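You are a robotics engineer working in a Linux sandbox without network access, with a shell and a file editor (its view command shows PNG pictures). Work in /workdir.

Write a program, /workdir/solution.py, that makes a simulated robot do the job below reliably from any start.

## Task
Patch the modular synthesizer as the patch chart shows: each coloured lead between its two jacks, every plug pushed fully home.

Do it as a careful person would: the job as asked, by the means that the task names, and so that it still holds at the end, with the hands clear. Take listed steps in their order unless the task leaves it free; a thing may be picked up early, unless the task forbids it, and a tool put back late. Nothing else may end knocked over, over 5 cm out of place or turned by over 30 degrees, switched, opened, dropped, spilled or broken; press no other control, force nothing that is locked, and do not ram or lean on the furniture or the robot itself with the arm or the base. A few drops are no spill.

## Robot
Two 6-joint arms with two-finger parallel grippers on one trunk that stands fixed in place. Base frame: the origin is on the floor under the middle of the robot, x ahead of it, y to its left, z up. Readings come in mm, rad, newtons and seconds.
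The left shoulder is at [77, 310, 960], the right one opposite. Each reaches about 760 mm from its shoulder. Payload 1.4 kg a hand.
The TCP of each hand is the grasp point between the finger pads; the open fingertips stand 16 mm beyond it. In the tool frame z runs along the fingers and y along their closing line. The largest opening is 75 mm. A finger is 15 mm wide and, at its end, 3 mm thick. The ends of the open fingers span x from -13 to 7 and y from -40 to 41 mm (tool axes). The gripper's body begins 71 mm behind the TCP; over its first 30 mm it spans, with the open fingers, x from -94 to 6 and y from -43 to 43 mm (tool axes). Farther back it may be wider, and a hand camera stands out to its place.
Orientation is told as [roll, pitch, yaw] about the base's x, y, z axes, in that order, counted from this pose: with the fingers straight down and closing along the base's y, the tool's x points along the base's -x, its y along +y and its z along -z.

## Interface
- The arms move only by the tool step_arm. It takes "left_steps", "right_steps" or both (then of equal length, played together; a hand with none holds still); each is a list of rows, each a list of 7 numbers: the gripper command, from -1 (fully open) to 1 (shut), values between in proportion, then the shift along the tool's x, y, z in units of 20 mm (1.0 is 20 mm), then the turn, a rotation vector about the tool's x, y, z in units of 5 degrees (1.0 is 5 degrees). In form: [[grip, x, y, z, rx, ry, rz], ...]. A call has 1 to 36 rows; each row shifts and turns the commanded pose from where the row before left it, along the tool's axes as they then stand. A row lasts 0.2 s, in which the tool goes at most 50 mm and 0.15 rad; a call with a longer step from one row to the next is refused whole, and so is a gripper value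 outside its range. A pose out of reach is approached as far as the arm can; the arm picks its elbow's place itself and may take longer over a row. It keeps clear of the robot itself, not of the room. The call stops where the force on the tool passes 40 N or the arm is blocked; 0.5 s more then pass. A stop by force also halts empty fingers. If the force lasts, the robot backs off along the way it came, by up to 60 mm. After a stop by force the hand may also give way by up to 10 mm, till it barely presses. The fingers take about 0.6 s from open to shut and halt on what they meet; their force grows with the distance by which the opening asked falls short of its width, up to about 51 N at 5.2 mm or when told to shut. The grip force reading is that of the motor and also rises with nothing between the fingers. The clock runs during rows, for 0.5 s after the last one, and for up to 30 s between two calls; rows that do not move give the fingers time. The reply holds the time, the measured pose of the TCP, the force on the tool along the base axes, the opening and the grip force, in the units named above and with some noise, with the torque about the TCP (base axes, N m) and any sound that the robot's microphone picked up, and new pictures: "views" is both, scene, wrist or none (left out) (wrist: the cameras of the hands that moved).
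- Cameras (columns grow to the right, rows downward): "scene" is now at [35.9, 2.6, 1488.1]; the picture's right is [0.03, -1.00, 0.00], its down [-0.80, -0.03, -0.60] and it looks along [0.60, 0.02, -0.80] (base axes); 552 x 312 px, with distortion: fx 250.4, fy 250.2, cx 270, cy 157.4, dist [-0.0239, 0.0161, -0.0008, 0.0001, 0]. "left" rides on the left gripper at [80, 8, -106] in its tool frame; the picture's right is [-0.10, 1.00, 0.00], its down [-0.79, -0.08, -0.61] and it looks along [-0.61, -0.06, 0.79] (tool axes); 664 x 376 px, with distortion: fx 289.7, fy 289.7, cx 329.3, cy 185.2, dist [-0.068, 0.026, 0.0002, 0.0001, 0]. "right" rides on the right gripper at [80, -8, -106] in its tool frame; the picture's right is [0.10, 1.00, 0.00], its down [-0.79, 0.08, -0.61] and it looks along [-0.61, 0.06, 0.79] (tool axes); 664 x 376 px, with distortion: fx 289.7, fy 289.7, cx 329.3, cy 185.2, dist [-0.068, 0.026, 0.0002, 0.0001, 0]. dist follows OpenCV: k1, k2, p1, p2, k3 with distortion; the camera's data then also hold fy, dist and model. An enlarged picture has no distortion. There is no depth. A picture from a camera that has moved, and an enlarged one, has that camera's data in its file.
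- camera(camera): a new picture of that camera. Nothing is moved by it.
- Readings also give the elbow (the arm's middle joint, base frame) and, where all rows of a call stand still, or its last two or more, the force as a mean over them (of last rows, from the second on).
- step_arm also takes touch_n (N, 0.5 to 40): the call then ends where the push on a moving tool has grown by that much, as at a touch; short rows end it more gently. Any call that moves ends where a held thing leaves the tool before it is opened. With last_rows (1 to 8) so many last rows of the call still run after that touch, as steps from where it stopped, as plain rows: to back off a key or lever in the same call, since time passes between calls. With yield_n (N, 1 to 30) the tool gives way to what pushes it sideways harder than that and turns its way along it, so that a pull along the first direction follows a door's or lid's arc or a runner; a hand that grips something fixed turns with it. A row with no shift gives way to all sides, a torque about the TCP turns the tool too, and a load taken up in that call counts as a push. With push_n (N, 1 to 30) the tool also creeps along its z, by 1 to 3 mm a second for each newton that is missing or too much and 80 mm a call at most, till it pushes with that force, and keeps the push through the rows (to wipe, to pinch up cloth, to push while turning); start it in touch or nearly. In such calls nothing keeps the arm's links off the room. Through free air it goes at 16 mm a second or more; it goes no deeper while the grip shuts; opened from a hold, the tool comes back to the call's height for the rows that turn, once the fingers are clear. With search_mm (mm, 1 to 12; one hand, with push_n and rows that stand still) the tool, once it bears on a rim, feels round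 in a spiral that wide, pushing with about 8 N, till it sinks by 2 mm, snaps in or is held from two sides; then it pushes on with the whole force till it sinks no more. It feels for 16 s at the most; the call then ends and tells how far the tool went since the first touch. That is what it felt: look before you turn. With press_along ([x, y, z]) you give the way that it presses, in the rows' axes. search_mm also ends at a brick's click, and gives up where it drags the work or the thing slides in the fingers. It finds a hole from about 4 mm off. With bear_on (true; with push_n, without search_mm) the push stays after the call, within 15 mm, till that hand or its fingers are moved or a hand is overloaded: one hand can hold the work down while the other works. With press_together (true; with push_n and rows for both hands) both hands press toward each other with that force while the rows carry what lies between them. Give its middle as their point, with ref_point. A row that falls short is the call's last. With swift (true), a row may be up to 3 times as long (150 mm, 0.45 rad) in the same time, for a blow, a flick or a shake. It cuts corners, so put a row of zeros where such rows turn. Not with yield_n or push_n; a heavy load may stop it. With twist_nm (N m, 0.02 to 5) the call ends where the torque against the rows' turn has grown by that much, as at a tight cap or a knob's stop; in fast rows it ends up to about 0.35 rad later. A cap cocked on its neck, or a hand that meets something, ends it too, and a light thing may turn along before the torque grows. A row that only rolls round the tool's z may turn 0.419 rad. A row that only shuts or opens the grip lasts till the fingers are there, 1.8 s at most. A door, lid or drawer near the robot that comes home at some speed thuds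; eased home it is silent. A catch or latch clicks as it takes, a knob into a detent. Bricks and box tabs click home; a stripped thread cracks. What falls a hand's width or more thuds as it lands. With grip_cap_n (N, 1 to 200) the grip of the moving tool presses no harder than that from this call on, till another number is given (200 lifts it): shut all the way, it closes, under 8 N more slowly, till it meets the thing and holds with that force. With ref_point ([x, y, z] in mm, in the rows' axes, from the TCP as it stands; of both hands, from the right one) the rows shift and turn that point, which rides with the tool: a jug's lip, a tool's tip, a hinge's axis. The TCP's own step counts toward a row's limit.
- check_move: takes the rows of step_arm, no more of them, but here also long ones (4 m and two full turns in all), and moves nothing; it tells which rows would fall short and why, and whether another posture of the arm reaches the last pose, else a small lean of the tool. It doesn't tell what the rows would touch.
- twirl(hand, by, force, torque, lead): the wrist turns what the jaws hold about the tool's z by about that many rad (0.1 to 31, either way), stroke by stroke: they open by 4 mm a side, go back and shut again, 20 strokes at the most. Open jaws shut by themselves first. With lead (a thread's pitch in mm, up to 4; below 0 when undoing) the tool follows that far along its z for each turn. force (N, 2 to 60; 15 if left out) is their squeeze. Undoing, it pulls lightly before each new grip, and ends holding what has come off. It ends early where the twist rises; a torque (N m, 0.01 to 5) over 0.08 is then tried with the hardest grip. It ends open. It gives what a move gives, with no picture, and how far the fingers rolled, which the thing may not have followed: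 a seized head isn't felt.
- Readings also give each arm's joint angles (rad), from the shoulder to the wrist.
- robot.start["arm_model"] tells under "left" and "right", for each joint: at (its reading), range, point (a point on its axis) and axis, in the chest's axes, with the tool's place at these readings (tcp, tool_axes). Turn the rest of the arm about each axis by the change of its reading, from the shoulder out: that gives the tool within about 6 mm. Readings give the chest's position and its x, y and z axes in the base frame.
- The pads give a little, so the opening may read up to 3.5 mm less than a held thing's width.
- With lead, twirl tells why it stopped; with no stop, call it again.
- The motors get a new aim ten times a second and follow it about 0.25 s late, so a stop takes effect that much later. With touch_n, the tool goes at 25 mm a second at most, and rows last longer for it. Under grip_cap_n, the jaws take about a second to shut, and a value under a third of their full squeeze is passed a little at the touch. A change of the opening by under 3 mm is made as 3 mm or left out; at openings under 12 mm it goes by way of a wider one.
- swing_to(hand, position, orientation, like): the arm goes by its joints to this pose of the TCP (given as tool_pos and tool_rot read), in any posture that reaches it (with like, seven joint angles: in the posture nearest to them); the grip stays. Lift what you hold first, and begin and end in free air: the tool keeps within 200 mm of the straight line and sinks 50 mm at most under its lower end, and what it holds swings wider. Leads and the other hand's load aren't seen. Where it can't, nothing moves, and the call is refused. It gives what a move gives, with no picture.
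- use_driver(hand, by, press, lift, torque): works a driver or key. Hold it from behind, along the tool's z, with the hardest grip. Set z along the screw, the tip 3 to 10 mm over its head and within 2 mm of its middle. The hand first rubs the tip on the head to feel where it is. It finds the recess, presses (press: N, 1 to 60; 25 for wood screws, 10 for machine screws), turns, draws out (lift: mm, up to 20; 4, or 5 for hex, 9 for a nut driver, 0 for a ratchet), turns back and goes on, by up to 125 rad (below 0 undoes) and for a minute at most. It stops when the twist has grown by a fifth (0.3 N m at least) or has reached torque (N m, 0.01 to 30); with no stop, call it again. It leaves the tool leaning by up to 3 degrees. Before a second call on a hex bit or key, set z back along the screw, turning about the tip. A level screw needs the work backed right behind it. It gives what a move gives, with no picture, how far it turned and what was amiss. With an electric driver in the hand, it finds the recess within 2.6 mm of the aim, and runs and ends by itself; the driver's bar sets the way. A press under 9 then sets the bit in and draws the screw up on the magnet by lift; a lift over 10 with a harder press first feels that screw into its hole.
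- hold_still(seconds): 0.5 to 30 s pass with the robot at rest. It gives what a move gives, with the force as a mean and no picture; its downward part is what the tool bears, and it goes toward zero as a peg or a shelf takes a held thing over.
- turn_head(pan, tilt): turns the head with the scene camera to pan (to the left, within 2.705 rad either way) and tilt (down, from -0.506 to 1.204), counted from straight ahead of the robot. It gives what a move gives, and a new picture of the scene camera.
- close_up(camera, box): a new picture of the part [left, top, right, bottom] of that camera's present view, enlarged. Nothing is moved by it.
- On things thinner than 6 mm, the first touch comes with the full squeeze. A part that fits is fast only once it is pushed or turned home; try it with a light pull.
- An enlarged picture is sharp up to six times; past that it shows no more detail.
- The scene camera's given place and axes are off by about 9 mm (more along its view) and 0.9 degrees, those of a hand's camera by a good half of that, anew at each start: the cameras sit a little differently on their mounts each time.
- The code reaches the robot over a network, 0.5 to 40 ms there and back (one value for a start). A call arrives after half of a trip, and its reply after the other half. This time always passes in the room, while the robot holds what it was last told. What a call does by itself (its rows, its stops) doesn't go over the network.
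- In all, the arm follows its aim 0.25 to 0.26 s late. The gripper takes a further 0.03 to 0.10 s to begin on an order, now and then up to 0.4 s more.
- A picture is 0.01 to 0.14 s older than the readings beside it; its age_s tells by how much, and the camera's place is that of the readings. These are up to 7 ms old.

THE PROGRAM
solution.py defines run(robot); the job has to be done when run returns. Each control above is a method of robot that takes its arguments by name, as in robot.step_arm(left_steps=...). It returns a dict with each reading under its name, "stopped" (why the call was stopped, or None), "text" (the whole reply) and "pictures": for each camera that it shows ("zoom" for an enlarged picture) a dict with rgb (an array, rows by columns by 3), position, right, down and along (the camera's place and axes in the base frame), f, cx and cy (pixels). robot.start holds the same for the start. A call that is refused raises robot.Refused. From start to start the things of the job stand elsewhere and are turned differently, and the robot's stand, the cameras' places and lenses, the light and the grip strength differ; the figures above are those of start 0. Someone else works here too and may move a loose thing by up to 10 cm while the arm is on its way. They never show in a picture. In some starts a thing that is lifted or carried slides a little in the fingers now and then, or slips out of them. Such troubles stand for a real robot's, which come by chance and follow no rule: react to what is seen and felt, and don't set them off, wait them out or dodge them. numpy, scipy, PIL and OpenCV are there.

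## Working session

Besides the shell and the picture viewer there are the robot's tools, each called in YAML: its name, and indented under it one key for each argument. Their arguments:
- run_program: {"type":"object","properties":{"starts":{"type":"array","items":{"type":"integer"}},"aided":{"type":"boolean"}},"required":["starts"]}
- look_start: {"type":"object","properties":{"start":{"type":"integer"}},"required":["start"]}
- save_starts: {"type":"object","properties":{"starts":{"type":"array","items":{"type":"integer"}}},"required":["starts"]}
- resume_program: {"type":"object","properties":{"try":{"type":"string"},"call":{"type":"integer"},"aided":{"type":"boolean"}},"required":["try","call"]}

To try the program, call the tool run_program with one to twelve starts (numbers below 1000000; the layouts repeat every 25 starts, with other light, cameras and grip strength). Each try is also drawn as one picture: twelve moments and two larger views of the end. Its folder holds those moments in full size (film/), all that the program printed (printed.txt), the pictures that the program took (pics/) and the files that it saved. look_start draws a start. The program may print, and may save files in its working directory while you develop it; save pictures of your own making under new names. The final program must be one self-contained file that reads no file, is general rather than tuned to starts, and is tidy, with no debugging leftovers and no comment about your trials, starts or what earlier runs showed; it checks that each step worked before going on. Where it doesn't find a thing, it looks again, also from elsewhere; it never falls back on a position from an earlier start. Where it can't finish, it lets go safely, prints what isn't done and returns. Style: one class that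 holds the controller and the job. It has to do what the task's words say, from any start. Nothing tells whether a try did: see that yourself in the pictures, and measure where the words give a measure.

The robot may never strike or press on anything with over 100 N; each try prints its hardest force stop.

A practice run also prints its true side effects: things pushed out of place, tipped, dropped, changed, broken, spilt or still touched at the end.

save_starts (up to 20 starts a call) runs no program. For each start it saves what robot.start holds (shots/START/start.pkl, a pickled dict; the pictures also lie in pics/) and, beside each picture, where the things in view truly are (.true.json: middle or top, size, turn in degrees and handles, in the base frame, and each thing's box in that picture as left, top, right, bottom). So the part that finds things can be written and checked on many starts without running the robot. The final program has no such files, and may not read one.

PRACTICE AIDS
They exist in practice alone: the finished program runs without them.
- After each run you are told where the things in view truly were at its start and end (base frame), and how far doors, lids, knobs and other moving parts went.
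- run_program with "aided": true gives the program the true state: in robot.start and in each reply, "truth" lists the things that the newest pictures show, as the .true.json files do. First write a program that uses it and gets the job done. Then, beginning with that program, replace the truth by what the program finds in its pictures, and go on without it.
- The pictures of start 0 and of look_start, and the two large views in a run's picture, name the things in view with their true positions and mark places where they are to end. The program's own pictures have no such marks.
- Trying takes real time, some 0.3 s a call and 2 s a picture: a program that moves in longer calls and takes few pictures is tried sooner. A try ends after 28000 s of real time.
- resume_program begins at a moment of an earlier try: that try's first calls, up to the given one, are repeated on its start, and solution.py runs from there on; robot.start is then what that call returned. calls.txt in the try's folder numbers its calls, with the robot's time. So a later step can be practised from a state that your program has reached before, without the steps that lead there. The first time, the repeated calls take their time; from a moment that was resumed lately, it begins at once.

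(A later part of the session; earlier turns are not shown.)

```bash
cd /workdir && cat part2.py
```

```text
Pinch = namedtuple('Pinch', 'pose width way plug lead turned')


class Patcher:
    ERROR_SIZES = np.r_[[0.03] * 3, [0.05] * 3, [0.002] * 3, [0.008] * 3, [12.0] * 3, [0.007] * 3, [1.0] * 3]
    HOLD = inv(pose(attitude(0, 30), (-17, 0, -2)) @ pose(p=-TIP))
    AIM_OFFSETS = [(0, 0), (0, 0), (0, 1), (0, -1), (1, 0), (-1, 0)]
    ROCKING = [(0, 0, 0), (0, 0, 9), (0, 9, 0), (0, 0, -9), (0, -9, 0)]

    def __init__(self, robot):
        self.robot = robot
        self.state = robot.start
        chest = pose(np.array(self.state['chest axes']).T, self.state['chest position'])
        self.base, self.limits, self.mount, self.views = {}, {}, {}, dict(self.state['pictures'])
        for hand in SIDE:
            model = self.state['arm_model'][hand]
            self.base[hand] = chest @ pose(p=(*model['point'][0][:2], model['point'][1][2]))
            self.limits[hand] = np.delete(model['range'], 2, 0).T + [[0.04], [-0.04]]
            self.mount[hand] = inv(self.reading(hand)) @ camera_pose(self.views[hand])
        self.command = {hand: self.reading(hand) for hand in SIDE}
        self.grip = {hand: -1.0 for hand in SIDE}
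        self.wound, self.halted = {hand: np.zeros(6) for hand in SIDE}, set()
        self.errors = {hand: np.zeros(len(self.ERROR_SIZES)) for hand in SIDE}
        self.sightings = {hand: [] for hand in SIDE}
        self.synth = self.board = self.head = self.chart = None
        self.loose, self.gaps, self.seated, self.snapped = {}, {}, set(), False
        self.seating_force, self.full_pushes = 23.0, [0] * len(JACK_Y)
        self.tries, self.attempts = dict.fromkeys(HUES, 0), {colour: [] for colour in HUES}

    # ---- arm model

    def reading(self, hand):
        R = Rotation.from_euler('xyz', self.state[hand + '_tool_rot']).as_matrix()
        return pose(R @ FINGERS_DOWN, self.state[hand + '_tool_pos'])

    def joints(self, hand, T=None):
        return inverse(inv(self.base[hand]) @ (self.reading(hand) if T is None else T), SIDE[hand])[0]

    def modelled_tool(self, hand, q, torque, errors):
        return shifted(self.base[hand] @ forward(q + errors[:6] + errors[6:12] * torque, SIDE[hand]), errors[12:15])

    def true_pose(self, hand, T=None):
        q = self.joints(hand, T)
        return self.modelled_tool(hand, q, gravity_torques(q, SIDE[hand]), self.errors[hand])

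    def camera_in_tool(self, hand, errors=None):
        return nudge(self.mount[hand], (self.errors[hand] if errors is None else errors)[15:])

    def camera(self, hand):
        return self.true_pose(hand) @ self.camera_in_tool(hand)

    def calibrate(self, hand, camera):
        """Fit the arm's joint offsets and sag to all camera poses that were measured against the synth."""
        q = self.joints(hand)
        self.sightings[hand].append((q, gravity_torques(q, SIDE[hand]), camera))

        def cost(u):
            errors, terms = u * self.ERROR_SIZES, [u]
            mount = inv(self.camera_in_tool(hand, errors))
            for q, torque, seen in self.sightings[hand]:
                D = inv(self.modelled_tool(hand, q, torque, errors)) @ seen @ mount
                terms += [D[:3, 3] / 0.8, cv2.Rodrigues(D[:3, :3])[0].ravel() / 0.005]
            return np.concatenate(terms)

        fit = least_squares(cost, self.errors[hand] / self.ERROR_SIZES, max_nfev=4)
        self.errors[hand] = fit.x * self.ERROR_SIZES

    def solve(self, hand, T):
        """Joint readings that put the tool truly at the poses T, and the room left to the arm's limits."""
        errors = self.errors[hand]
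        q, stretch = inverse(inv(shifted(self.base[hand], errors[12:15])) @ T, SIDE[hand])
        q = q - errors[:6]
        if q.ndim == 1:
            q = q - errors[6:12] * gravity_torques(q, SIDE[hand])
        low, high = self.limits[hand]
        return q, np.minimum((MAX_STRETCH - stretch) / 100, np.minimum(q - low, high - q).min(-1))

    def reaches(self, hand, T):
        return self.solve(hand, T)[1] > 0

    def posture(self, hand, q):
        q = np.clip(q, *self.limits[hand])
        q[2] = max(q[2], 0.36)
        return self.base[hand] @ forward(q, SIDE[hand])

    def command_for(self, hand, T):
        return self.posture(hand, self.solve(hand, T)[0])

    def aim(self, hand):
        return self.true_pose(hand, self.command[hand])

    # ---- motion

    def call(self, name, **arguments):
        reply = getattr(self.robot, name)(**arguments)
        if 'left_tool_pos' in reply:
            self.state = reply
        self.snapped |= 'heard: snap' in reply['text']
        return reply

    def play(self, commands, rest=0, **options):
        """Send each hand through its commanded poses, one a row; tells whether all rows ran."""
        rows = {hand: [] for hand in commands}
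        for hand, poses in commands.items():
            for A, B in zip([self.command[hand]] + poses, poses):
                wound = self.wound[hand] + 0.7 * (self.joints(hand, B) - self.joints(hand, A))
                self.wound[hand] = np.clip(wound, -JOINT_PLAY, JOINT_PLAY)
                swing, shift = turn_of(A[:3, :3].T @ B[:3, :3]), B[:3, 3] - A[:3, 3]
                count = 1 + int(max(np.linalg.norm(shift) / 49, np.linalg.norm(swing) / 0.148))
                rows[hand] += [np.r_[self.grip[hand], (A[:3, :3] @ turn(swing * i / count)).T @ shift / count / 20,
                                     swing / count / np.radians(5)].tolist() for i in range(count)]
        length = max(map(len, rows.values())) + rest
        for hand in rows:
            rows[hand] += [[self.grip[hand]] + [0.0] * 6] * (length - len(rows[hand]))
        for first in range(0, length, 36):
            reply = self.call('step_arm', **{hand + '_steps': rows[hand][first:first + 36] for hand in rows}, **options)
            if reply['stopped'] or 'out of reach' in reply['text']:
                self.command.update({hand: self.reading(hand) for hand in commands})
                self.halted.update(SIDE if reply['stopped'] else commands)
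                return False
        self.command.update({hand: poses[-1] for hand, poses in commands.items()})
        return True

    def line(self, hand, targets, step):
        """Commanded poses along straight lines through true poses."""
        here, commands = self.aim(hand), []
        for target in targets:
            swing, shift = turn_of(here[:3, :3].T @ target[:3, :3]), target[:3, 3] - here[:3, 3]
            count = 1 + int(max(np.linalg.norm(shift) / step, np.linalg.norm(swing) / 0.135))
            commands += [self.command_for(hand, shifted(nudge(here, np.r_[swing * part, 0, 0, 0]), shift * part))
                         for part in np.arange(1, count + 1) / count]
            here = target
        return commands

    def move(self, paths, step=40.0, rest=0):
        return self.play({hand: self.line(hand, targets, step) for hand, targets in paths.items()}, rest)

    def miss(self, hand, T):
        return T[:3, 3] - self.true_pose(hand)[:3, 3]

    def approach(self, hand, T):
        """Commands for a short, slow move that make up for the joints' lag, and for their friction where they turn back."""
        need = self.solve(hand, T)[0] - self.joints(hand)
        need += np.sign(need) * np.minimum(1.5 * np.abs(need), JOINT_PLAY - np.sign(need) * self.wound[hand])
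        q, count = self.joints(hand, self.command[hand]), 1 + int(np.linalg.norm(self.miss(hand, T)) / 14)
        return [self.posture(hand, q + need * (i + 1) / count) for i in range(count)]

    def ease(self, targets):
        return self.play({hand: self.approach(hand, T) for hand, T in targets.items()})

    def loaded(self, hand, command, force, offset=(0, 0, 0)):
        """A command changed so that the soft arm, held where it is, presses with a force at or beside its fingertips."""
        errors, q = self.errors[hand], self.joints(hand)
        q = q + errors[:6] + errors[6:12] * gravity_torques(q, SIDE[hand])
        frames, axes = link_frames(q, SIDE[hand])
        force, offset = np.array([force, offset]) @ self.base[hand][:3, :3]
        point = apply(forward(q, SIDE[hand]), TIP) + offset
        torque = [axis @ np.cross(point - frame[:3, 3], force) / 1000 for frame, axis in zip(frames, axes)]
        return self.posture(hand, self.joints(hand, command) + torque / JOINT_STIFFNESS)

    def set_jaws(self, hand, width):
        self.grip[hand] = float(np.clip(1 - width / 37.5, -1, 1))

    def jaws(self, hand, width, **options):
        self.set_jaws(hand, width)
        self.play({hand: [self.command[hand]]}, **options)
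        return self.width(hand)

    def width(self, hand):
        return self.state[hand + '_gripper_width']

    def park(self):
        """Lift the hands straight up, then take them out of the head camera's view."""
        for _ in range(3):
            paths = {}
            for hand, side in SIDE.items():
                here, parked = self.aim(hand), pose(attitude(0, 10), (280, 430 * side, 960))
                if np.linalg.norm(here[:3, 3] - parked[:3, 3]) > 20:
                    rise = 0 if self.synth is None else max(0, 130 - apply(inv(self.synth) @ here, TIP)[2])
                    paths[hand] = [shifted(here, rise * UP), parked]
            if not paths or self.move(paths):
                break
        while self.halted:
            self.anchor(self.halted.pop())

    def anchor(self, hand):
        """After a stop the commanded pose is known only roughly: set it anew where the hand stands."""
        T = self.command[hand] = self.reading(hand)
        try:
            self.call('swing_to', hand=hand, position=T[:3, 3].tolist(), like=list(self.state[hand + '_joint angles']),
                      orientation=Rotation.from_matrix(T[:3, :3] @ FINGERS_DOWN).as_euler('xyz').tolist())
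        except self.robot.Refused:
            pass

    # ---- the bench

    def at(self, heading, tilt, point, synth=None):
        """The tool pose with the fingertips at a point of the synth's frame."""
        return (self.synth if synth is None else synth) @ pose(attitude(heading, tilt), point) @ pose(p=-TIP)

    def on_ground(self, points, height=0.0):
        """Points seen by the head, slid along their sight lines to a height over the board or the table."""
        eye, points = self.head[:3, 3], np.asarray(points)

        def slid(z):
            return eye + (points - eye) * ((eye[2] - z - height) / (eye[2] - points[..., 2]))[..., None]

        return slid(self.ground(slid(self.board[2, 3] + BOARD_Z)))

    def ground(self, points, margin=0):
        x, y, _ = np.moveaxis(apply(inv(self.board), points), -1, 0)
        on_board = (np.abs(y) < 210 + margin) & (np.abs(x - 85) < 220 + margin)
        return self.board[2, 3] + np.where(on_board, BOARD_Z, TABLE_Z)

    def clearance(self, poses, width, plugs):
        """The gripper's least distance from the synth and the ground, and that of its fingers from lesser things."""
        points = np.einsum('nij,mj->nmi', poses[:, :3, :3], hand_points(width)) + poses[:, None, :3, 3]
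        local, height = apply(inv(self.synth), points), points[..., 2] - self.ground(points, 4)
        body = [box_distance(local, (-2, -177, -50), (CASE_D + 2, 177, CASE_H + 2)),
                box_distance(local, (48, -160, 0), (70, 160, 84)), height[:, 24:]]
        fingers = [np.where(height[:, :8] < -5, -1, 99)]
        fingers += [box_distance(local[:, :20], (-45, JACK_Y[jack] - 7, 22), (0, JACK_Y[jack] + 7, 38))
                    for jack in self.gaps]
        fingers += [box_distance(apply(inv(plug), points[:, :12]), (-PLUG_L - 6, -6, -30), (PIN_L, 6, 6))
                    for plug in plugs]
        return np.hstack(body).min(1), np.hstack(fingers).min(1)

    # ---- seeing

    def zoom(self, camera, points, margin=0):
        """An enlarged picture of points given in the camera's frame."""
        view = self.views[camera]
        size = np.array(view['rgb'].shape[1::-1], float)
        uv = np.clip(project(view, points), 0, size)
        half = np.maximum((np.ptp(uv, axis=0) / 2 + margin) / size, 1 / 12).max().clip(0, 0.5) * size
        middle = np.clip((uv.min(0) + uv.max(0)) / 2, half, size - half)
        box = [float(value) for value in (*(middle - half), *(middle + half))]
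        return self.call('close_up', camera=camera, box=box)['pictures']['zoom']

    def look_at(self, frame, *ranges):
        return self.zoom('scene', apply(inv(self.head) @ frame, list(itertools.product(*ranges))))

    def find_synth(self):
        corners = list(itertools.product((0, CASE_D), (-200, 200), (0, CASE_H)))
        for pan, tilt in ((0, 0.92), (0.3, 0.95), (-0.3, 0.95), (0, 0.75)):
            view = self.call('turn_head', pan=pan, tilt=tilt)['pictures']['scene']
            camera = camera_pose(view)
            for guess in search_top(view, camera)[:6:2]:
                picture = self.zoom('scene', apply(inv(camera) @ guess, corners))
                T, count, _ = track_synth(picture, search_panel(picture, inv(camera) @ guess, 40))
                if count > 170:
                    self.synth = self.board = level(camera @ T)
                    self.head = self.synth @ inv(T)
                    return True
        return False

    def follow_synth(self):
        """Bring the synth's place up to date; gives the head's picture of it, or None."""
        for attempt in range(3):
            if attempt:
                view = self.call('camera', camera='scene')['pictures']['scene']
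                guess = search_top(view, self.head)[2 * attempt - 2]
                lift = (self.head[2, 3] - self.synth[2, 3] - CASE_H) / (self.head[2, 3] - guess[2, 3] - CASE_H)
                self.synth = shifted(guess, (guess[:3, 3] + CASE_H * UP - self.head[:3, 3]) * (lift - 1))
            picture = self.look_at(self.synth, (-50, CASE_D), (-185, 185), (0, CASE_H))
            guess = inv(self.head) @ self.synth
            T, count, share = track_synth(picture, search_panel(picture, guess, 40) if attempt else guess)
            if count > 150 and share > 0.55:
                self.synth = level(self.head @ T)
                self.synth[2, 3] = self.board[2, 3]
                return picture, T
        return None

    def find_chart(self):
        for left, right in ((240, -240), (420, -60), (60, -420), (450, -450)):
            self.chart = read_chart(self.look_at(self.synth, (330, 450), (left, right), (0, 330)))
            if self.chart:
                return True
        return False

    def find_fingertips(self, hand):
        """Correct the hand camera's place on the hand by where it sees the open fingertips."""
        half = self.width(hand) / 2 + 1.2
        tips = apply(inv(self.mount[hand]), [(7, -half, 16), (7, half, 16)])
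        picture = self.zoom(hand, tips, 40)
        found = [find_fingertip(picture, tip) for tip in tips]
        if any(pixel is None for pixel in found):
            return False
        fit = least_squares(lambda x: (project(picture, tips - x) - found).ravel(), np.zeros(3))
< truncated lines 292-486 >
... (np.abs(ys) < 215)))
        cost = (np.abs(ys[:, None] - JACK_Y[self.open_jacks(colour)]).min(1) / 100 + np.maximum(apart - 90, 0) / 40
                + np.abs(ys - apply(inv(self.synth) @ pinch.pose, TIP)[1]) / 300
                + 5 * self.clutter(colour, grasps, 56) + self.staleness(colour, grasps) + 9 * unfit)
        return x, ys[cost.argmin()]

    def plan_seating(self, jack, gap, synth=None):
        """For each hand that can push a plug home while the other holds the synth down: both tool poses."""
        plans = {}
        for hand, side in SIDE.items():
            push = self.at(0, 55, (-gap - 13, JACK_Y[jack], JACK_Z - 1), synth)
            holds = [self.at(80 * side, 45, (27, y, CASE_H + 2), synth)
                     for y in JACK_Y[jack] - side * np.array([60, 75, 90, 110, 130]) if abs(y) < 168]
            holds = [hold for hold in holds if self.solve(OTHER[hand], hold)[1] > 0.1]
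            if holds and self.reaches(hand, push):
                plans[hand] = push, holds[0]
        return plans

    # ---- steps of the job

    def measure_arms(self):
        """Learn where the hands truly are by looking at the synth from several postures."""
        middle = self.synth[:3, 3] * [1, 0.5, 1]
        for height in (150, 190, 230):
            hands = [hand for hand in SIDE if self.grip[hand] < 0]
            if hands:
                self.move({hand: [pose(attitude(0, 0), middle + (-150, 110 * SIDE[hand], height))] for hand in hands}, rest=1)
            for hand in hands:
                if self.find_fingertips(hand):
                    self.set_jaws(hand, 0)
        for heading, tilt, x, y, spread, z in ((0, 25, -80, 0, 110, 150), (0, 30, -50, 100, 110, 70),
                                               (0, 45, -60, -100, 110, 80), (35, 28, 40, 0, 130, 150),
                                               (0, 30, -70, 0, 110, 110), (15, 20, -100, 0, 140, 90)):
            if min(map(len, self.sightings.values())) >= 4:
                break
            self.move({hand: [pose(attitude(-side * heading, tilt), middle + (x, y + side * spread, z))]
                       for hand, side in SIDE.items()}, 30, rest=1)
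            for hand in SIDE:
                seen = self.sight_synth(hand)
                if seen is not None:
                    self.calibrate(hand, self.synth @ inv(seen) @ self.camera(hand))
        return min(map(len, self.sightings.values())) >= 2

    def hover(self, colour, hand, T, width):
        self.attempts[colour].append(T)
        self.set_jaws(hand, width)
        return self.move({hand: [shifted(T, 140 * UP), shifted(T, 40 * UP)]}, rest=1)

    def take_cable(self, colour, hand, pinch):
        if not self.hover(colour, hand, pinch.pose, pinch.width):
            return False
        expected = apply(pinch.pose, HEEL - [2, 0, 0]) + 2 * UP
        found = self.sight_cable(hand, colour, expected, pinch.way)
        if found is None:
            return False
        T = shifted(pinch.pose, found - expected - min(found[2] - expected[2], 8) * UP)
        self.ease({hand: shifted(T, 14 * UP)})
        self.ease({hand: shifted(T, -4 * UP)})
        return 0.7 < self.jaws(hand, 0, grip_cap_n=25) < 8

    def lay_lead(self, colour, hand, pinch):
        """Pinch the cable, and lay the lead where its plugs can be taken, apart from each other."""
        side, to_synth = SIDE[hand], inv(self.synth)
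        x, y, _ = apply(to_synth @ pinch.pose, TIP)
        heading, tilt = -side * 95 * pinch.turned, min(35, np.degrees(np.arccos(-pinch.pose[2, 2])))
        partners = [(0, JACK_Y[jack]) for jack in self.chart[colour] if jack in self.gaps]
        partners += [apply(to_synth, plug[:3, 3])[:2] for plug in self.loose[colour] if plug is not pinch.plug]
        if partners and partners[0][0] < CASE_D and x < CASE_D:
            end = self.plan_spot(colour, hand, pinch, partners[0][1])
            carry = [shifted(pinch.pose, 65 * UP)]
            lower = [self.at(heading, tilt, (end[0], y, 60)), self.at(heading, tilt, (*end, 55))]
        else:
            end = self.plan_spot(colour, hand, pinch, 260 * side)
            carry = [shifted(pinch.pose, 120 * UP), self.at(heading, tilt, (min(x, 160), 250 * side, 280)),
                     self.at(heading, tilt, (0, 260 * side, 280))]
            lower = [self.at(heading, tilt, (-15, 260 * side, 150)),
                     self.at(heading, tilt, (-55, (260 * side + end[1]) / 2, 70)), self.at(heading, tilt, (*end, 25))]
        last = self.at(heading, tilt, (*end, 0))
        last = shifted(last, (self.ground(apply(last, TIP)) + 3 - apply(last, HEEL)[2]) * UP)
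        if self.take_cable(colour, hand, pinch) and self.move({hand: carry}, 28):
            self.move({hand: lower + [last]}, 18)
        self.jaws(hand, 22)

    def holds_plug(self, hand):
        return 9 < self.width(hand) < 13.5

    def take_plug(self, colour, hand, plug):
        if not self.hover(colour, hand, plug @ inv(self.HOLD), 22):
            return False
        plug = self.sight_plug(hand, colour, plug)
        if plug is None:
            return False
        R = level(plug)[:3, :3] @ turn([0, np.clip(-plug[2, 0], -0.05, 0.26), 0])
        grasp = pose(R, apply(plug, PLUG_MIDDLE) - R @ PLUG_MIDDLE) @ inv(self.HOLD)
        self.ease({hand: shifted(grasp, 16 * UP)})
        if np.linalg.norm(self.miss(hand, grasp)[:2]) > 3:
            self.ease({hand: shifted(grasp, 12 * UP)})
        self.ease({hand: grasp})
        if self.miss(hand, grasp)[2] < -5:
            return False
        self.jaws(hand, 0, grip_cap_n=200)
        return self.holds_plug(hand)

    def carry_plug(self, hand, T):
        """Go over the other leads, and round the synth's corner, to a tool pose."""
        ends = [(end, apply(inv(self.synth) @ end, TIP)) for end in (self.aim(hand), T)]
        over = [shifted(end, (58 - z) * UP) for end, (_, _, z) in ends]
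        corners = [self.at(0, 30, (-47, np.clip(y, -205, 205), 58)) for _, (x, y, _) in ends if x > -40 and abs(y) > 177]
        return self.move({hand: [over[0], *corners, over[1], T]}, 24, rest=1) and self.holds_plug(hand)

    def pin_place(self, hand, jack, held, synth):
        """The pin's tip, counted from the jack's mouth."""
        return apply(inv(synth) @ self.true_pose(hand) @ held, [PIN_L, 0, 0]) - [0, JACK_Y[jack], JACK_Z]

    def guide_pin(self, hand, jack, held, synth, offset):
        """Line the held plug's pin up just before the jack's mouth, by sight; gives the synth as last seen."""
        mouth = (0, JACK_Y[jack] + offset[0], JACK_Z + offset[1])
        for step in range(7):
            synth = self.sight_synth(hand, synth)
            if synth is None or not self.in_place(synth):
                return None
            frame = pose(level(synth)[:3, :3], apply(synth, mouth))
            plug = inv(frame) @ self.true_pose(hand) @ held
            pin = apply(plug, [PIN_L, 0, 0])
            askew = np.linalg.norm(turn_of(plug[:3, :3])[1:]) > 0.04
            if step == 6 or (not askew and -5.5 < pin[0] < 0 and np.hypot(pin[1], pin[2]) < 0.7 + 0.15 * step):
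                return synth
            far = askew or np.hypot(pin[1], pin[2]) > 4
            self.ease({hand: frame @ pose(p=(-PIN_L - 7, 0, 0)) @ inv(held) if far else
                       shifted(self.true_pose(hand), frame[:3, :3] @ ((max(pin[0], -3.5), 0, 0) - pin)
                               - max(pin[0] + 2, 0) * frame[:3, 0])})

    def in_place(self, synth):
        return np.abs((inv(self.synth) @ synth)[:3, 3]).max() < 28

    def press_pin(self, hand, way, advance, force):
        """Bring the pin up to the jack, press with a force that doesn't shift the synth, and ease off."""
        touch = self.approach(hand, shifted(self.true_pose(hand), advance * way))
        parts = [(part, (0, 0, 0)) for part in (0, 0.2, 0.4, 0.6, 0.8)] + [(1, offset) for offset in self.ROCKING]
        parts += [(part, (0, 0, 0)) for part in (0.6, 0.2, 0)]
        self.play({hand: touch + [self.loaded(hand, touch[-1], part * force * way, offset) for part, offset in parts]})

    def start_plug(self, colour, hand, jack):
        """Press the held plug's pin into its jack till it sticks there; gives the gap left, or None."""
        synth = None
        for offset in self.AIM_OFFSETS:
            held = self.sight_held(hand, colour)
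            synth = None if held is None else self.guide_pin(hand, jack, held, synth, offset)
            if synth is None:
                return None
            way, pin = level(synth)[:3, 0], self.pin_place(hand, jack, held, synth)
            for force in (11, 12.5, 14):
                self.press_pin(hand, way, max(1 - pin[0], 0), force)
                seen = self.sight_synth(hand, synth)
                synth = synth if seen is None else seen
                pin = self.pin_place(hand, jack, held, synth)
                entered = pin[0] > 5 or (pin[0] > 2 and np.hypot(pin[1], pin[2]) < 1.5)
                if pin[0] > 6.5 or not entered:
                    break
            if entered:
                self.move({hand: [self.true_pose(hand)]})
                return max(PIN_L - pin[0], 0)
            self.ease({hand: shifted(self.true_pose(hand), -8 * way)})
        return None

    def plug_in(self, colour, hand, plug, jack):
        """Take a lying plug to its jack and seat it; one that won't enter is laid back."""
        self.snapped, gap = False, None
        if self.take_plug(colour, hand, plug):
            origin = shifted(self.true_pose(hand), 3 * UP)
            if self.carry_plug(hand, self.at(0, 30, (-PIN_L - 33, JACK_Y[jack], JACK_Z - 2))):
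                gap = self.start_plug(colour, hand, jack)
            if gap is None and self.width(hand) > 2:
                self.carry_plug(hand, origin)
        self.jaws(hand, 24)
        if gap is not None and self.snapped:
            self.seated.add(jack)
        elif gap is not None and hand in self.plan_seating(jack, gap):
            self.move({hand: [shifted(self.aim(hand), 45 * UP)]})
            self.seat(hand, jack, gap)

    def seat(self, hand, jack, gap):
        """Push a started plug home in ever firmer strokes while the other hand holds the synth down."""
        other = OTHER[hand]
        push, hold = self.plan_seating(jack, gap)[hand]
        self.set_jaws(hand, 24)
        self.set_jaws(other, 0)
        high = self.aim(hand)[2, 3] > push[2, 3] + 110
        if not self.move({hand: [shifted(push, 110 * UP)] * int(high) + [shifted(push, 40 * UP)],
                          other: [shifted(hold, 70 * UP), shifted(hold, 25 * UP)]}, rest=1):
            return
        synth = self.sight_synth(hand)
        plans = {} if synth is None else self.plan_seating(jack, gap, synth)
        if hand not in plans or not self.in_place(synth):
            return
        push = plans[hand][0]
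        self.ease({hand: shifted(push, 14 * UP), other: shifted(hold, 8 * UP)})
        self.ease({hand: push, other: shifted(hold, -3 * UP)})
        self.snapped = False
        self.jaws(hand, 0, grip_cap_n=200)
        if self.holds_plug(hand):
            start = {each: self.true_pose(each) for each in SIDE}
            for force in np.arange(self.seating_force, 36, 3):
                self.stroke(hand, level(synth)[:3, 0], force, gap + self.miss(hand, start[hand]) @ synth[:3, 0])
                if self.snapped:
                    self.seating_force = min(force, 29)
                    self.seated.add(jack)
                if (self.snapped or np.linalg.norm(self.miss(other, start[other])) > 9
                        or np.linalg.norm(self.miss(hand, start[hand])) > gap + 6):
                    break
            else:
                self.full_pushes[jack] += 1
        self.jaws(hand, 24)

    def stroke(self, hand, way, force, gap):
        """Press the gripped plug along its pin, rock it and ease off, with the other hand's weight on the synth."""
        other, down = OTHER[hand], -(UP + 0.1 * way)
        advance, top = max(gap - 2, 0) * way, shifted(self.reading(other), -3 * UP)
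        weight = 24 * min(1, MAX_LAG / np.linalg.norm((self.loaded(other, top, 24 * down) - top)[:3, 3]))
        rising, falling, centred = [0.2, 0.4, 0.6, 0.8], [0.8, 0.6, 0.4, 0.2, 0], (0, 0, 0)
        parts = ([(part, part, centred) for part in [0] + rising] + [(1, 1, offset) for offset in self.ROCKING]
                 + [(1, part, centred) for part in falling])
        return self.play({hand: [self.loaded(hand, shifted(self.reading(hand), moved * advance), part * force * way, offset)
                                 for moved, part, offset in parts],
                          other: [self.loaded(other, top, part * weight * down) for part in rising + [1] * 7 + falling[1:]]})

    def next_step(self):
        """Do the most pressing thing that is left; tells whether there was any."""
        colours = [colour for colour in self.chart if self.tries[colour] < 14]
        for colour in colours:
            for jack in self.chart[colour]:
                if jack in self.gaps and not self.is_home(jack):
                    self.seated.discard(jack)
                    for hand in sorted(self.plan_seating(jack, self.gaps[jack]), key=lambda hand: -SIDE[hand] * JACK_Y[jack]):
                        self.tries[colour] += 1
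                        self.seat(hand, jack, max(self.gaps[jack], 0))
                        return True
        colours = [colour for colour in colours if self.open_jacks(colour)]
        begun = [colour for colour in colours if len(self.open_jacks(colour)) == 1 or any(
            apply(inv(self.synth), plug[:3, 3])[0] < CASE_D for plug in self.loose[colour])]
        for group in (begun, colours):
            for planner, step in ((self.plan_grasps, self.plug_in), (self.plan_pinches, self.lay_lead)):
                plans = [(plan[0], colour, *plan[1:]) for colour in group for plan in planner(colour)]
                if plans:
                    _, colour, *plan = min(plans, key=lambda plan: plan[0])
                    self.tries[colour] += 1
                    step(colour, *plan)
                    return True
        return False

    def prepare(self):
        self.park()
        if not self.find_synth():
            return 'the synthesizer was not found'
        if not self.find_chart():
            return 'the patch chart could not be read'
        if not self.measure_arms():
            return 'the hand cameras did not find the synthesizer'
        return None

    def patch(self):
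        while (self.survey() or self.find_synth() and self.survey()) and self.next_step():
            pass

    def run(self):
        trouble = self.prepare()
        if trouble:
            return print('Not done:', trouble)
        self.patch()
        for colour, jacks in self.chart.items():
            for jack in jacks:
                if not self.is_home(jack):
                    print(f'Not done: the {colour} plug is not home in jack {jack + 1} from the left')
```

```bash
cd /workdir && sed -n 288,490p part2.py
```

```text
        found = [find_fingertip(picture, tip) for tip in tips]
        if any(pixel is None for pixel in found):
            return False
        fit = least_squares(lambda x: (project(picture, tips - x) - found).ravel(), np.zeros(3))
        if np.abs(fit.fun).max() > 6 or np.linalg.norm(fit.x) > 25:
            return False
        self.mount[hand] = self.mount[hand] @ pose(p=fit.x)
        return True

    def mark_fingers(self, hand, picture):
        picture['fingers'] = np.zeros(picture['rgb'].shape[:2], np.float32)
        for hull in finger_hulls(self.width(hand) + 2):
            uv = project(picture, apply(inv(self.camera_in_tool(hand)), hull))
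            cv2.fillConvexPoly(picture['fingers'], cv2.convexHull(np.int32(uv)), 1)
        return picture

    def sight_synth(self, hand, guess=None):
        """The synth's pose as a hand's camera has it, or None. Without a fresh guess it is also searched for."""
        picture = self.mark_fingers(hand, self.call('camera', camera=hand)['pictures'][hand])
        start = inv(self.camera(hand)) @ (self.synth if guess is None else guess)
        fits = [track_synth(picture, start)]
        if guess is None or fits[0][2] < 0.6:
            fits.append(track_synth(picture, search_panel(picture, start)))
        T, count, share = max(fits, key=lambda fit: fit[1])
        return self.camera(hand) @ T if count >= 55 and share >= 0.55 else None

    def raised(self, point, height):
        """Where a point that the head saw on the ground is, if it really lies that much higher."""
        return point + (self.head[:3, 3] - point) * height / (self.head[2, 3] - point[2])

    def sight_plug(self, hand, colour, guess):
        """The pose of a lying plug as a hand's camera has it, or None if none lies near the guess."""
        camera, middle = self.camera(hand), apply(guess, PLUG_MIDDLE)
        picture = self.zoom(hand, apply(inv(camera), middle + list(itertools.product((-34, 34), (-34, 34), (0, 20)))))
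        image = with_glare(picture, tinted(picture, colour), int(16 * picture['f'] / apply(inv(camera), middle)[2]))
        headings, found = np.radians(heading_of(guess) + np.arange(-24, 25, 6)), []
        for height in (0, 8, 16, 24):
            place = self.raised(middle, height)
            found += [(np.linalg.norm(apply(plug, PLUG_MIDDLE) - place) + height / 3 - 20 * score, plug)
                      for score, plug in find_plugs(picture, image, camera, place, (22, 22), headings) if score > 0.4]
        if not found:
            return None
        plug = min(found, key=lambda item: item[0])[1]
        changes = [(roll, pitch, 0, 0, 0, 0) for pitch in (0, 0.25, -0.25) for roll in (0, 0.35, -0.35, 0.7)]
        T, agree = match_plug(picture, colour, inv(camera) @ plug, (0.2, 0.1, 0.1, 5, 4, 5), changes)
        return camera @ T if agree > 0.4 else None

    def sight_cable(self, hand, colour, point, way):
        """Where a hand's camera has the cable that should lie at a point, or None."""
        camera, aside = self.camera(hand), np.cross(UP, way)
        heights, offsets = np.meshgrid(np.arange(0, 25, 4), np.arange(-26, 26.1, 0.5), indexing='ij')
        places = np.array([self.raised(point, height) for height in heights[:, 0]])[:, None] + offsets[..., None] * aside
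        points = apply(inv(camera), places[:, :, None] + np.arange(-8, 9)[:, None] * way)
        picture = self.zoom(hand, points.reshape(-1, 3), 10)
        shade = sample(tinted(picture, colour), project(picture, points), 0).mean(2)
        shade = cv2.filter2D(shade, -1, np.hanning(13)[None] / 6)
        best = np.unravel_index((shade - np.abs(offsets) / 100 - heights / 120).argmax(), shade.shape)
        return places[best] if shade[best] > 0.3 and abs(offsets[best]) < 23 else None

    def sight_held(self, hand, colour):
        """The pose in the tool of the plug between the fingers, or None."""
        mount = self.camera_in_tool(hand)
        picture = self.mark_fingers(hand, self.zoom(hand, apply(inv(mount) @ self.HOLD, PLUG_SURFACE), 20))
        changes = [(0, pitch, 0, 0, 0, lift) for lift in (0, 4, -5) for pitch in (0, 0.17, -0.17, 0.34, -0.34)]
        T, agree = match_plug(picture, colour, inv(mount) @ self.HOLD, (0.03, 0.08, 0.02, 4, 1, 2), changes)
        return mount @ T if agree > 0.4 else None

    def survey(self):
        """See from the head which jacks hold their plugs, how deep, and where the other plugs lie."""
        self.park()
        seen = self.follow_synth()
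        if seen is None:
            return False
        picture, T = seen
        self.gaps = {}
        for colour, jacks in self.chart.items():
            image = tinted(picture, colour)
            for jack in jacks:
                middle = np.array([-PLUG_L / 2 - 5, JACK_Y[jack], JACK_Z])
                for score, plug in find_plugs(picture, image, inv(T), middle, (9, 3), [0.0])[:1]:
                    plug[1, 3] = JACK_Y[jack]
                    fitted = fit_plug(picture, colour, T @ plug, (0.5, 0.02, 0.02, 3, 0.5, 0.1), (2, 1))[0]
                    gap = -(inv(T) @ fitted)[0, 3]
                    if score > 0.45 and gap < PIN_L - 1:
                        self.gaps[jack] = gap
        self.overview = self.look_at(self.board, (-170, 330), (-400, 400), (0,))
        self.loose = {colour: self.find_loose(colour) for colour in self.chart}
        return True

    def find_loose(self, colour):
        missing, image = len(self.open_jacks(colour)), tinted(self.overview, colour)
        middle, half = apply(self.board, [80, 0, 0]), np.array([280, 430])
        rows, columns = np.nonzero(flatten(self.overview, image, self.head, middle, half) > 0.7)
        if not missing or len(rows) < 60:
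            return []
        low, high = np.array([columns.min(), rows.min()]), np.array([columns.max(), rows.max()])
        plugs = []
        for score, plug in find_plugs(self.overview, image, self.head, middle + [*((low + high) // 2 - half), 0],
                                      (high - low) // 2 + 3):
            centre = self.on_ground(apply(plug, PLUG_MIDDLE), PLUG_W / 2)
            plug = pose(plug[:3, :3], centre + plug[:3, 0] * PLUG_L / 2)
            in_synth = box_distance(apply(inv(self.synth) @ plug, [0, 0, 0]), (-7, -172, -50), (20, 172, 50)) < 0
            if score > 0.45 and not in_synth:
                plugs.append(plug)
        return plugs[:missing]

    def clutter(self, colour, poses, width):
        """How much of other leads lies where the fingers would close."""
        image = np.max([tinted(self.overview, other) for other in HUES if other != colour], 0)
        line = [(HEEL[0], y, HEEL[2]) for y in np.linspace(-width / 2 - 4, width / 2 + 4, 15)]
        points = np.einsum('nij,mj->nmi', poses[:, :3, :3], line) + poses[:, None, :3, 3]
        return sample(image, project(self.overview, apply(inv(self.head), points)), 0).max(1)

    # ---- planning

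    def open_jacks(self, colour):
        return [jack for jack in self.chart[colour] if jack not in self.gaps]

    def is_home(self, jack):
        return self.gaps.get(jack, PIN_L) < 3.2 and (jack in self.seated or self.full_pushes[jack] >= 3)

    def plugs_besides(self, plug):
        return [other for plugs in self.loose.values() for other in plugs if other is not plug]

    def staleness(self, colour, poses):
        """How often the fingers have been set down in about this way before."""
        count = np.zeros(len(poses))
        for T in self.attempts[colour]:
            count += (np.linalg.norm(poses[:, :3, 3] - T[:3, 3], axis=1)
                      + 30 * np.linalg.norm(poses[:, :3, 1] - T[:3, 1], axis=1)) < 12
        return count

    def plan_grasps(self, colour):
        """Ways to take a lying plug and put it straight into a jack: cost, hand, plug, jack."""
        plans = []
        for plug, hand in itertools.product(self.loose[colour], SIDE):
            x, y, _ = apply(inv(self.synth), plug[:3, 3])
            jacks = sorted(self.open_jacks(colour), key=lambda jack: abs(JACK_Y[jack] - y))
            partners = [apply(inv(self.synth), other[:3, 3])[1] for other in self.loose[colour] if other is not plug]
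            jack = jacks[-1] if partners and abs(y - JACK_Y[jacks[-1]]) < abs(partners[0] - JACK_Y[jacks[-1]]) < 160 else jacks[0]
            grasp = plug @ inv(self.HOLD)
            slack = min(self.solve(hand, T)[1] for T in (grasp, shifted(grasp, 50 * UP),
                                                         self.at(0, 30, (-20, JACK_Y[jack], JACK_Z))))
            body, fingers = np.ravel(self.clearance(grasp[None], 22, self.plugs_besides(plug)))
            stale = self.staleness(colour, grasp[None])[0]
            if slack > 0.02 and body > 6 and fingers > 0 and stale < 2 and (x < 0 or abs(y) > 177):
                cost = 0.1 / slack + 4 / (fingers + 2) + self.clutter(colour, grasp[None], 24)[0] + 2 * stale
                plans.append((cost + abs(JACK_Y[jacks[0]] - y) / 100, hand, plug, jack))
        return plans

    def plan_pinches(self, colour):
        """Ways to pinch a lead's cable so as to lay it elsewhere: cost, hand, pinch."""
        ends = [(plug, plug, range(3, 24, 2)) for plug in self.loose[colour]]
        if not ends:
            ends = [(None, self.synth @ pose(p=(-self.gaps[jack], JACK_Y[jack], JACK_Z)), range(18, 48, 2))
                    for jack in self.chart[colour] if jack in self.gaps]
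        headings, tilts = (grid.ravel() for grid in np.meshgrid(np.arange(-114, 115, 6), np.arange(15, 49, 3)))
        attitudes = np.array([attitude(*pair) for pair in zip(headings, tilts)])
        plans = []
        for plug, end, places in ends:
            cable = trace_cable(self.overview, tinted(self.overview, colour), self.head, end, self.board[2, 3])
            for i, hand in itertools.product([i for i in places if i + 2 < len(cable)], SIDE):
                point, way, slip = self.on_ground(cable[i], 3) - 3 * UP, cable[i - 2] - cable[i + 2], 5 * i + 5
                if plug is None:
                    way, slip = -way, CABLE_L - slip
                turned = np.abs((np.degrees(np.arctan2(way[1], way[0])) - headings + 180) % 360 - 180)
                skew = np.minimum(turned, 180 - turned)
                poses = np.tile(np.eye(4), (len(headings), 1, 1))
                poses[:, :3, :3], poses[:, :3, 3] = attitudes, point - attitudes @ (HEEL - [2, 0, 0])
                slack = self.solve(hand, poses)[1]
                for width, least, most in ((32, 0, 30), (42, 30, 45), (54, 45, 58)):
                    able = np.flatnonzero((slack > 0) & (skew >= least) & (skew < most))
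                    if not len(able) or apply(inv(self.board), point)[0] < -128:
                        continue
                    body, fingers = self.clearance(poses[able], width, self.plugs_besides(None))
                    cost = (abs(slip - 30) / 40 + skew[able] / 30 + np.abs(tilts[able] - 25) / 15
                            + 0.1 / (slack[able] + 0.03) + np.maximum(25 - body, 0) / 6 + 4 * (turned[able] > 90)
                            + 5 * self.clutter(colour, poses[able], width) + 2 * self.staleness(colour, poses[able])
                            + 99 * ((body < 8) | (fingers < 3)))
                    cost += 2 * (np.mean(JACK_Y[self.chart[colour]]) * SIDE[hand] < 0)
                    cost += 6 * any((other[1, 3] - point[1]) * SIDE[hand] > 0 and other[0, 3] > self.synth[0, 3] + CASE_D
                                    for name in HUES if name != colour for other in self.loose[name])
                    best = able[cost.argmin()]
                    if cost.min() < 99:
                        pinch = Pinch(poses[best], width, way / np.linalg.norm(way), plug,
                                      slip + PLUG_L + CONE_L, turned[best] > 90)
                        plans.append((cost.min(), hand, pinch))
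        return plans

    def plan_spot(self, colour, hand, pinch, partner):
        """Where to set the pinching fingers down so that their plug lies free to be taken: x and y."""
        x, ys = max(-38 - pinch.lead, -128), np.arange(-330, 331, 10.0)
        spots = np.array([self.synth @ pose(p=(x + pinch.lead, y, 0)) for y in ys])
        spots[:, 2, 3] = self.ground(spots[:, :3, 3]) + PLUG_W / 2
        grasps, apart = spots @ inv(self.HOLD), np.abs(ys - partner)
        fingers = self.clearance(grasps, 44, self.plugs_besides(pinch.plug))[1]
        unfit = ((apart < 55) | (fingers < 0) | (self.solve(hand, grasps)[1] < 0.1)
                 | (self.ground(spots[:, :3, 3], 22) != self.ground(spots[:, :3, 3], -22))
                 | ((x + pinch.lead > -25) & (np.abs(ys) < 215)))
        cost = (np.abs(ys[:, None] - JACK_Y[self.open_jacks(colour)]).min(1) / 100 + np.maximum(apart - 90, 0) / 40
                + np.abs(ys - apply(inv(self.synth) @ pinch.pose, TIP)[1]) / 300
                + 5 * self.clutter(colour, grasps, 56) + self.staleness(colour, grasps) + 9 * unfit)
        return x, ys[cost.argmin()]
```

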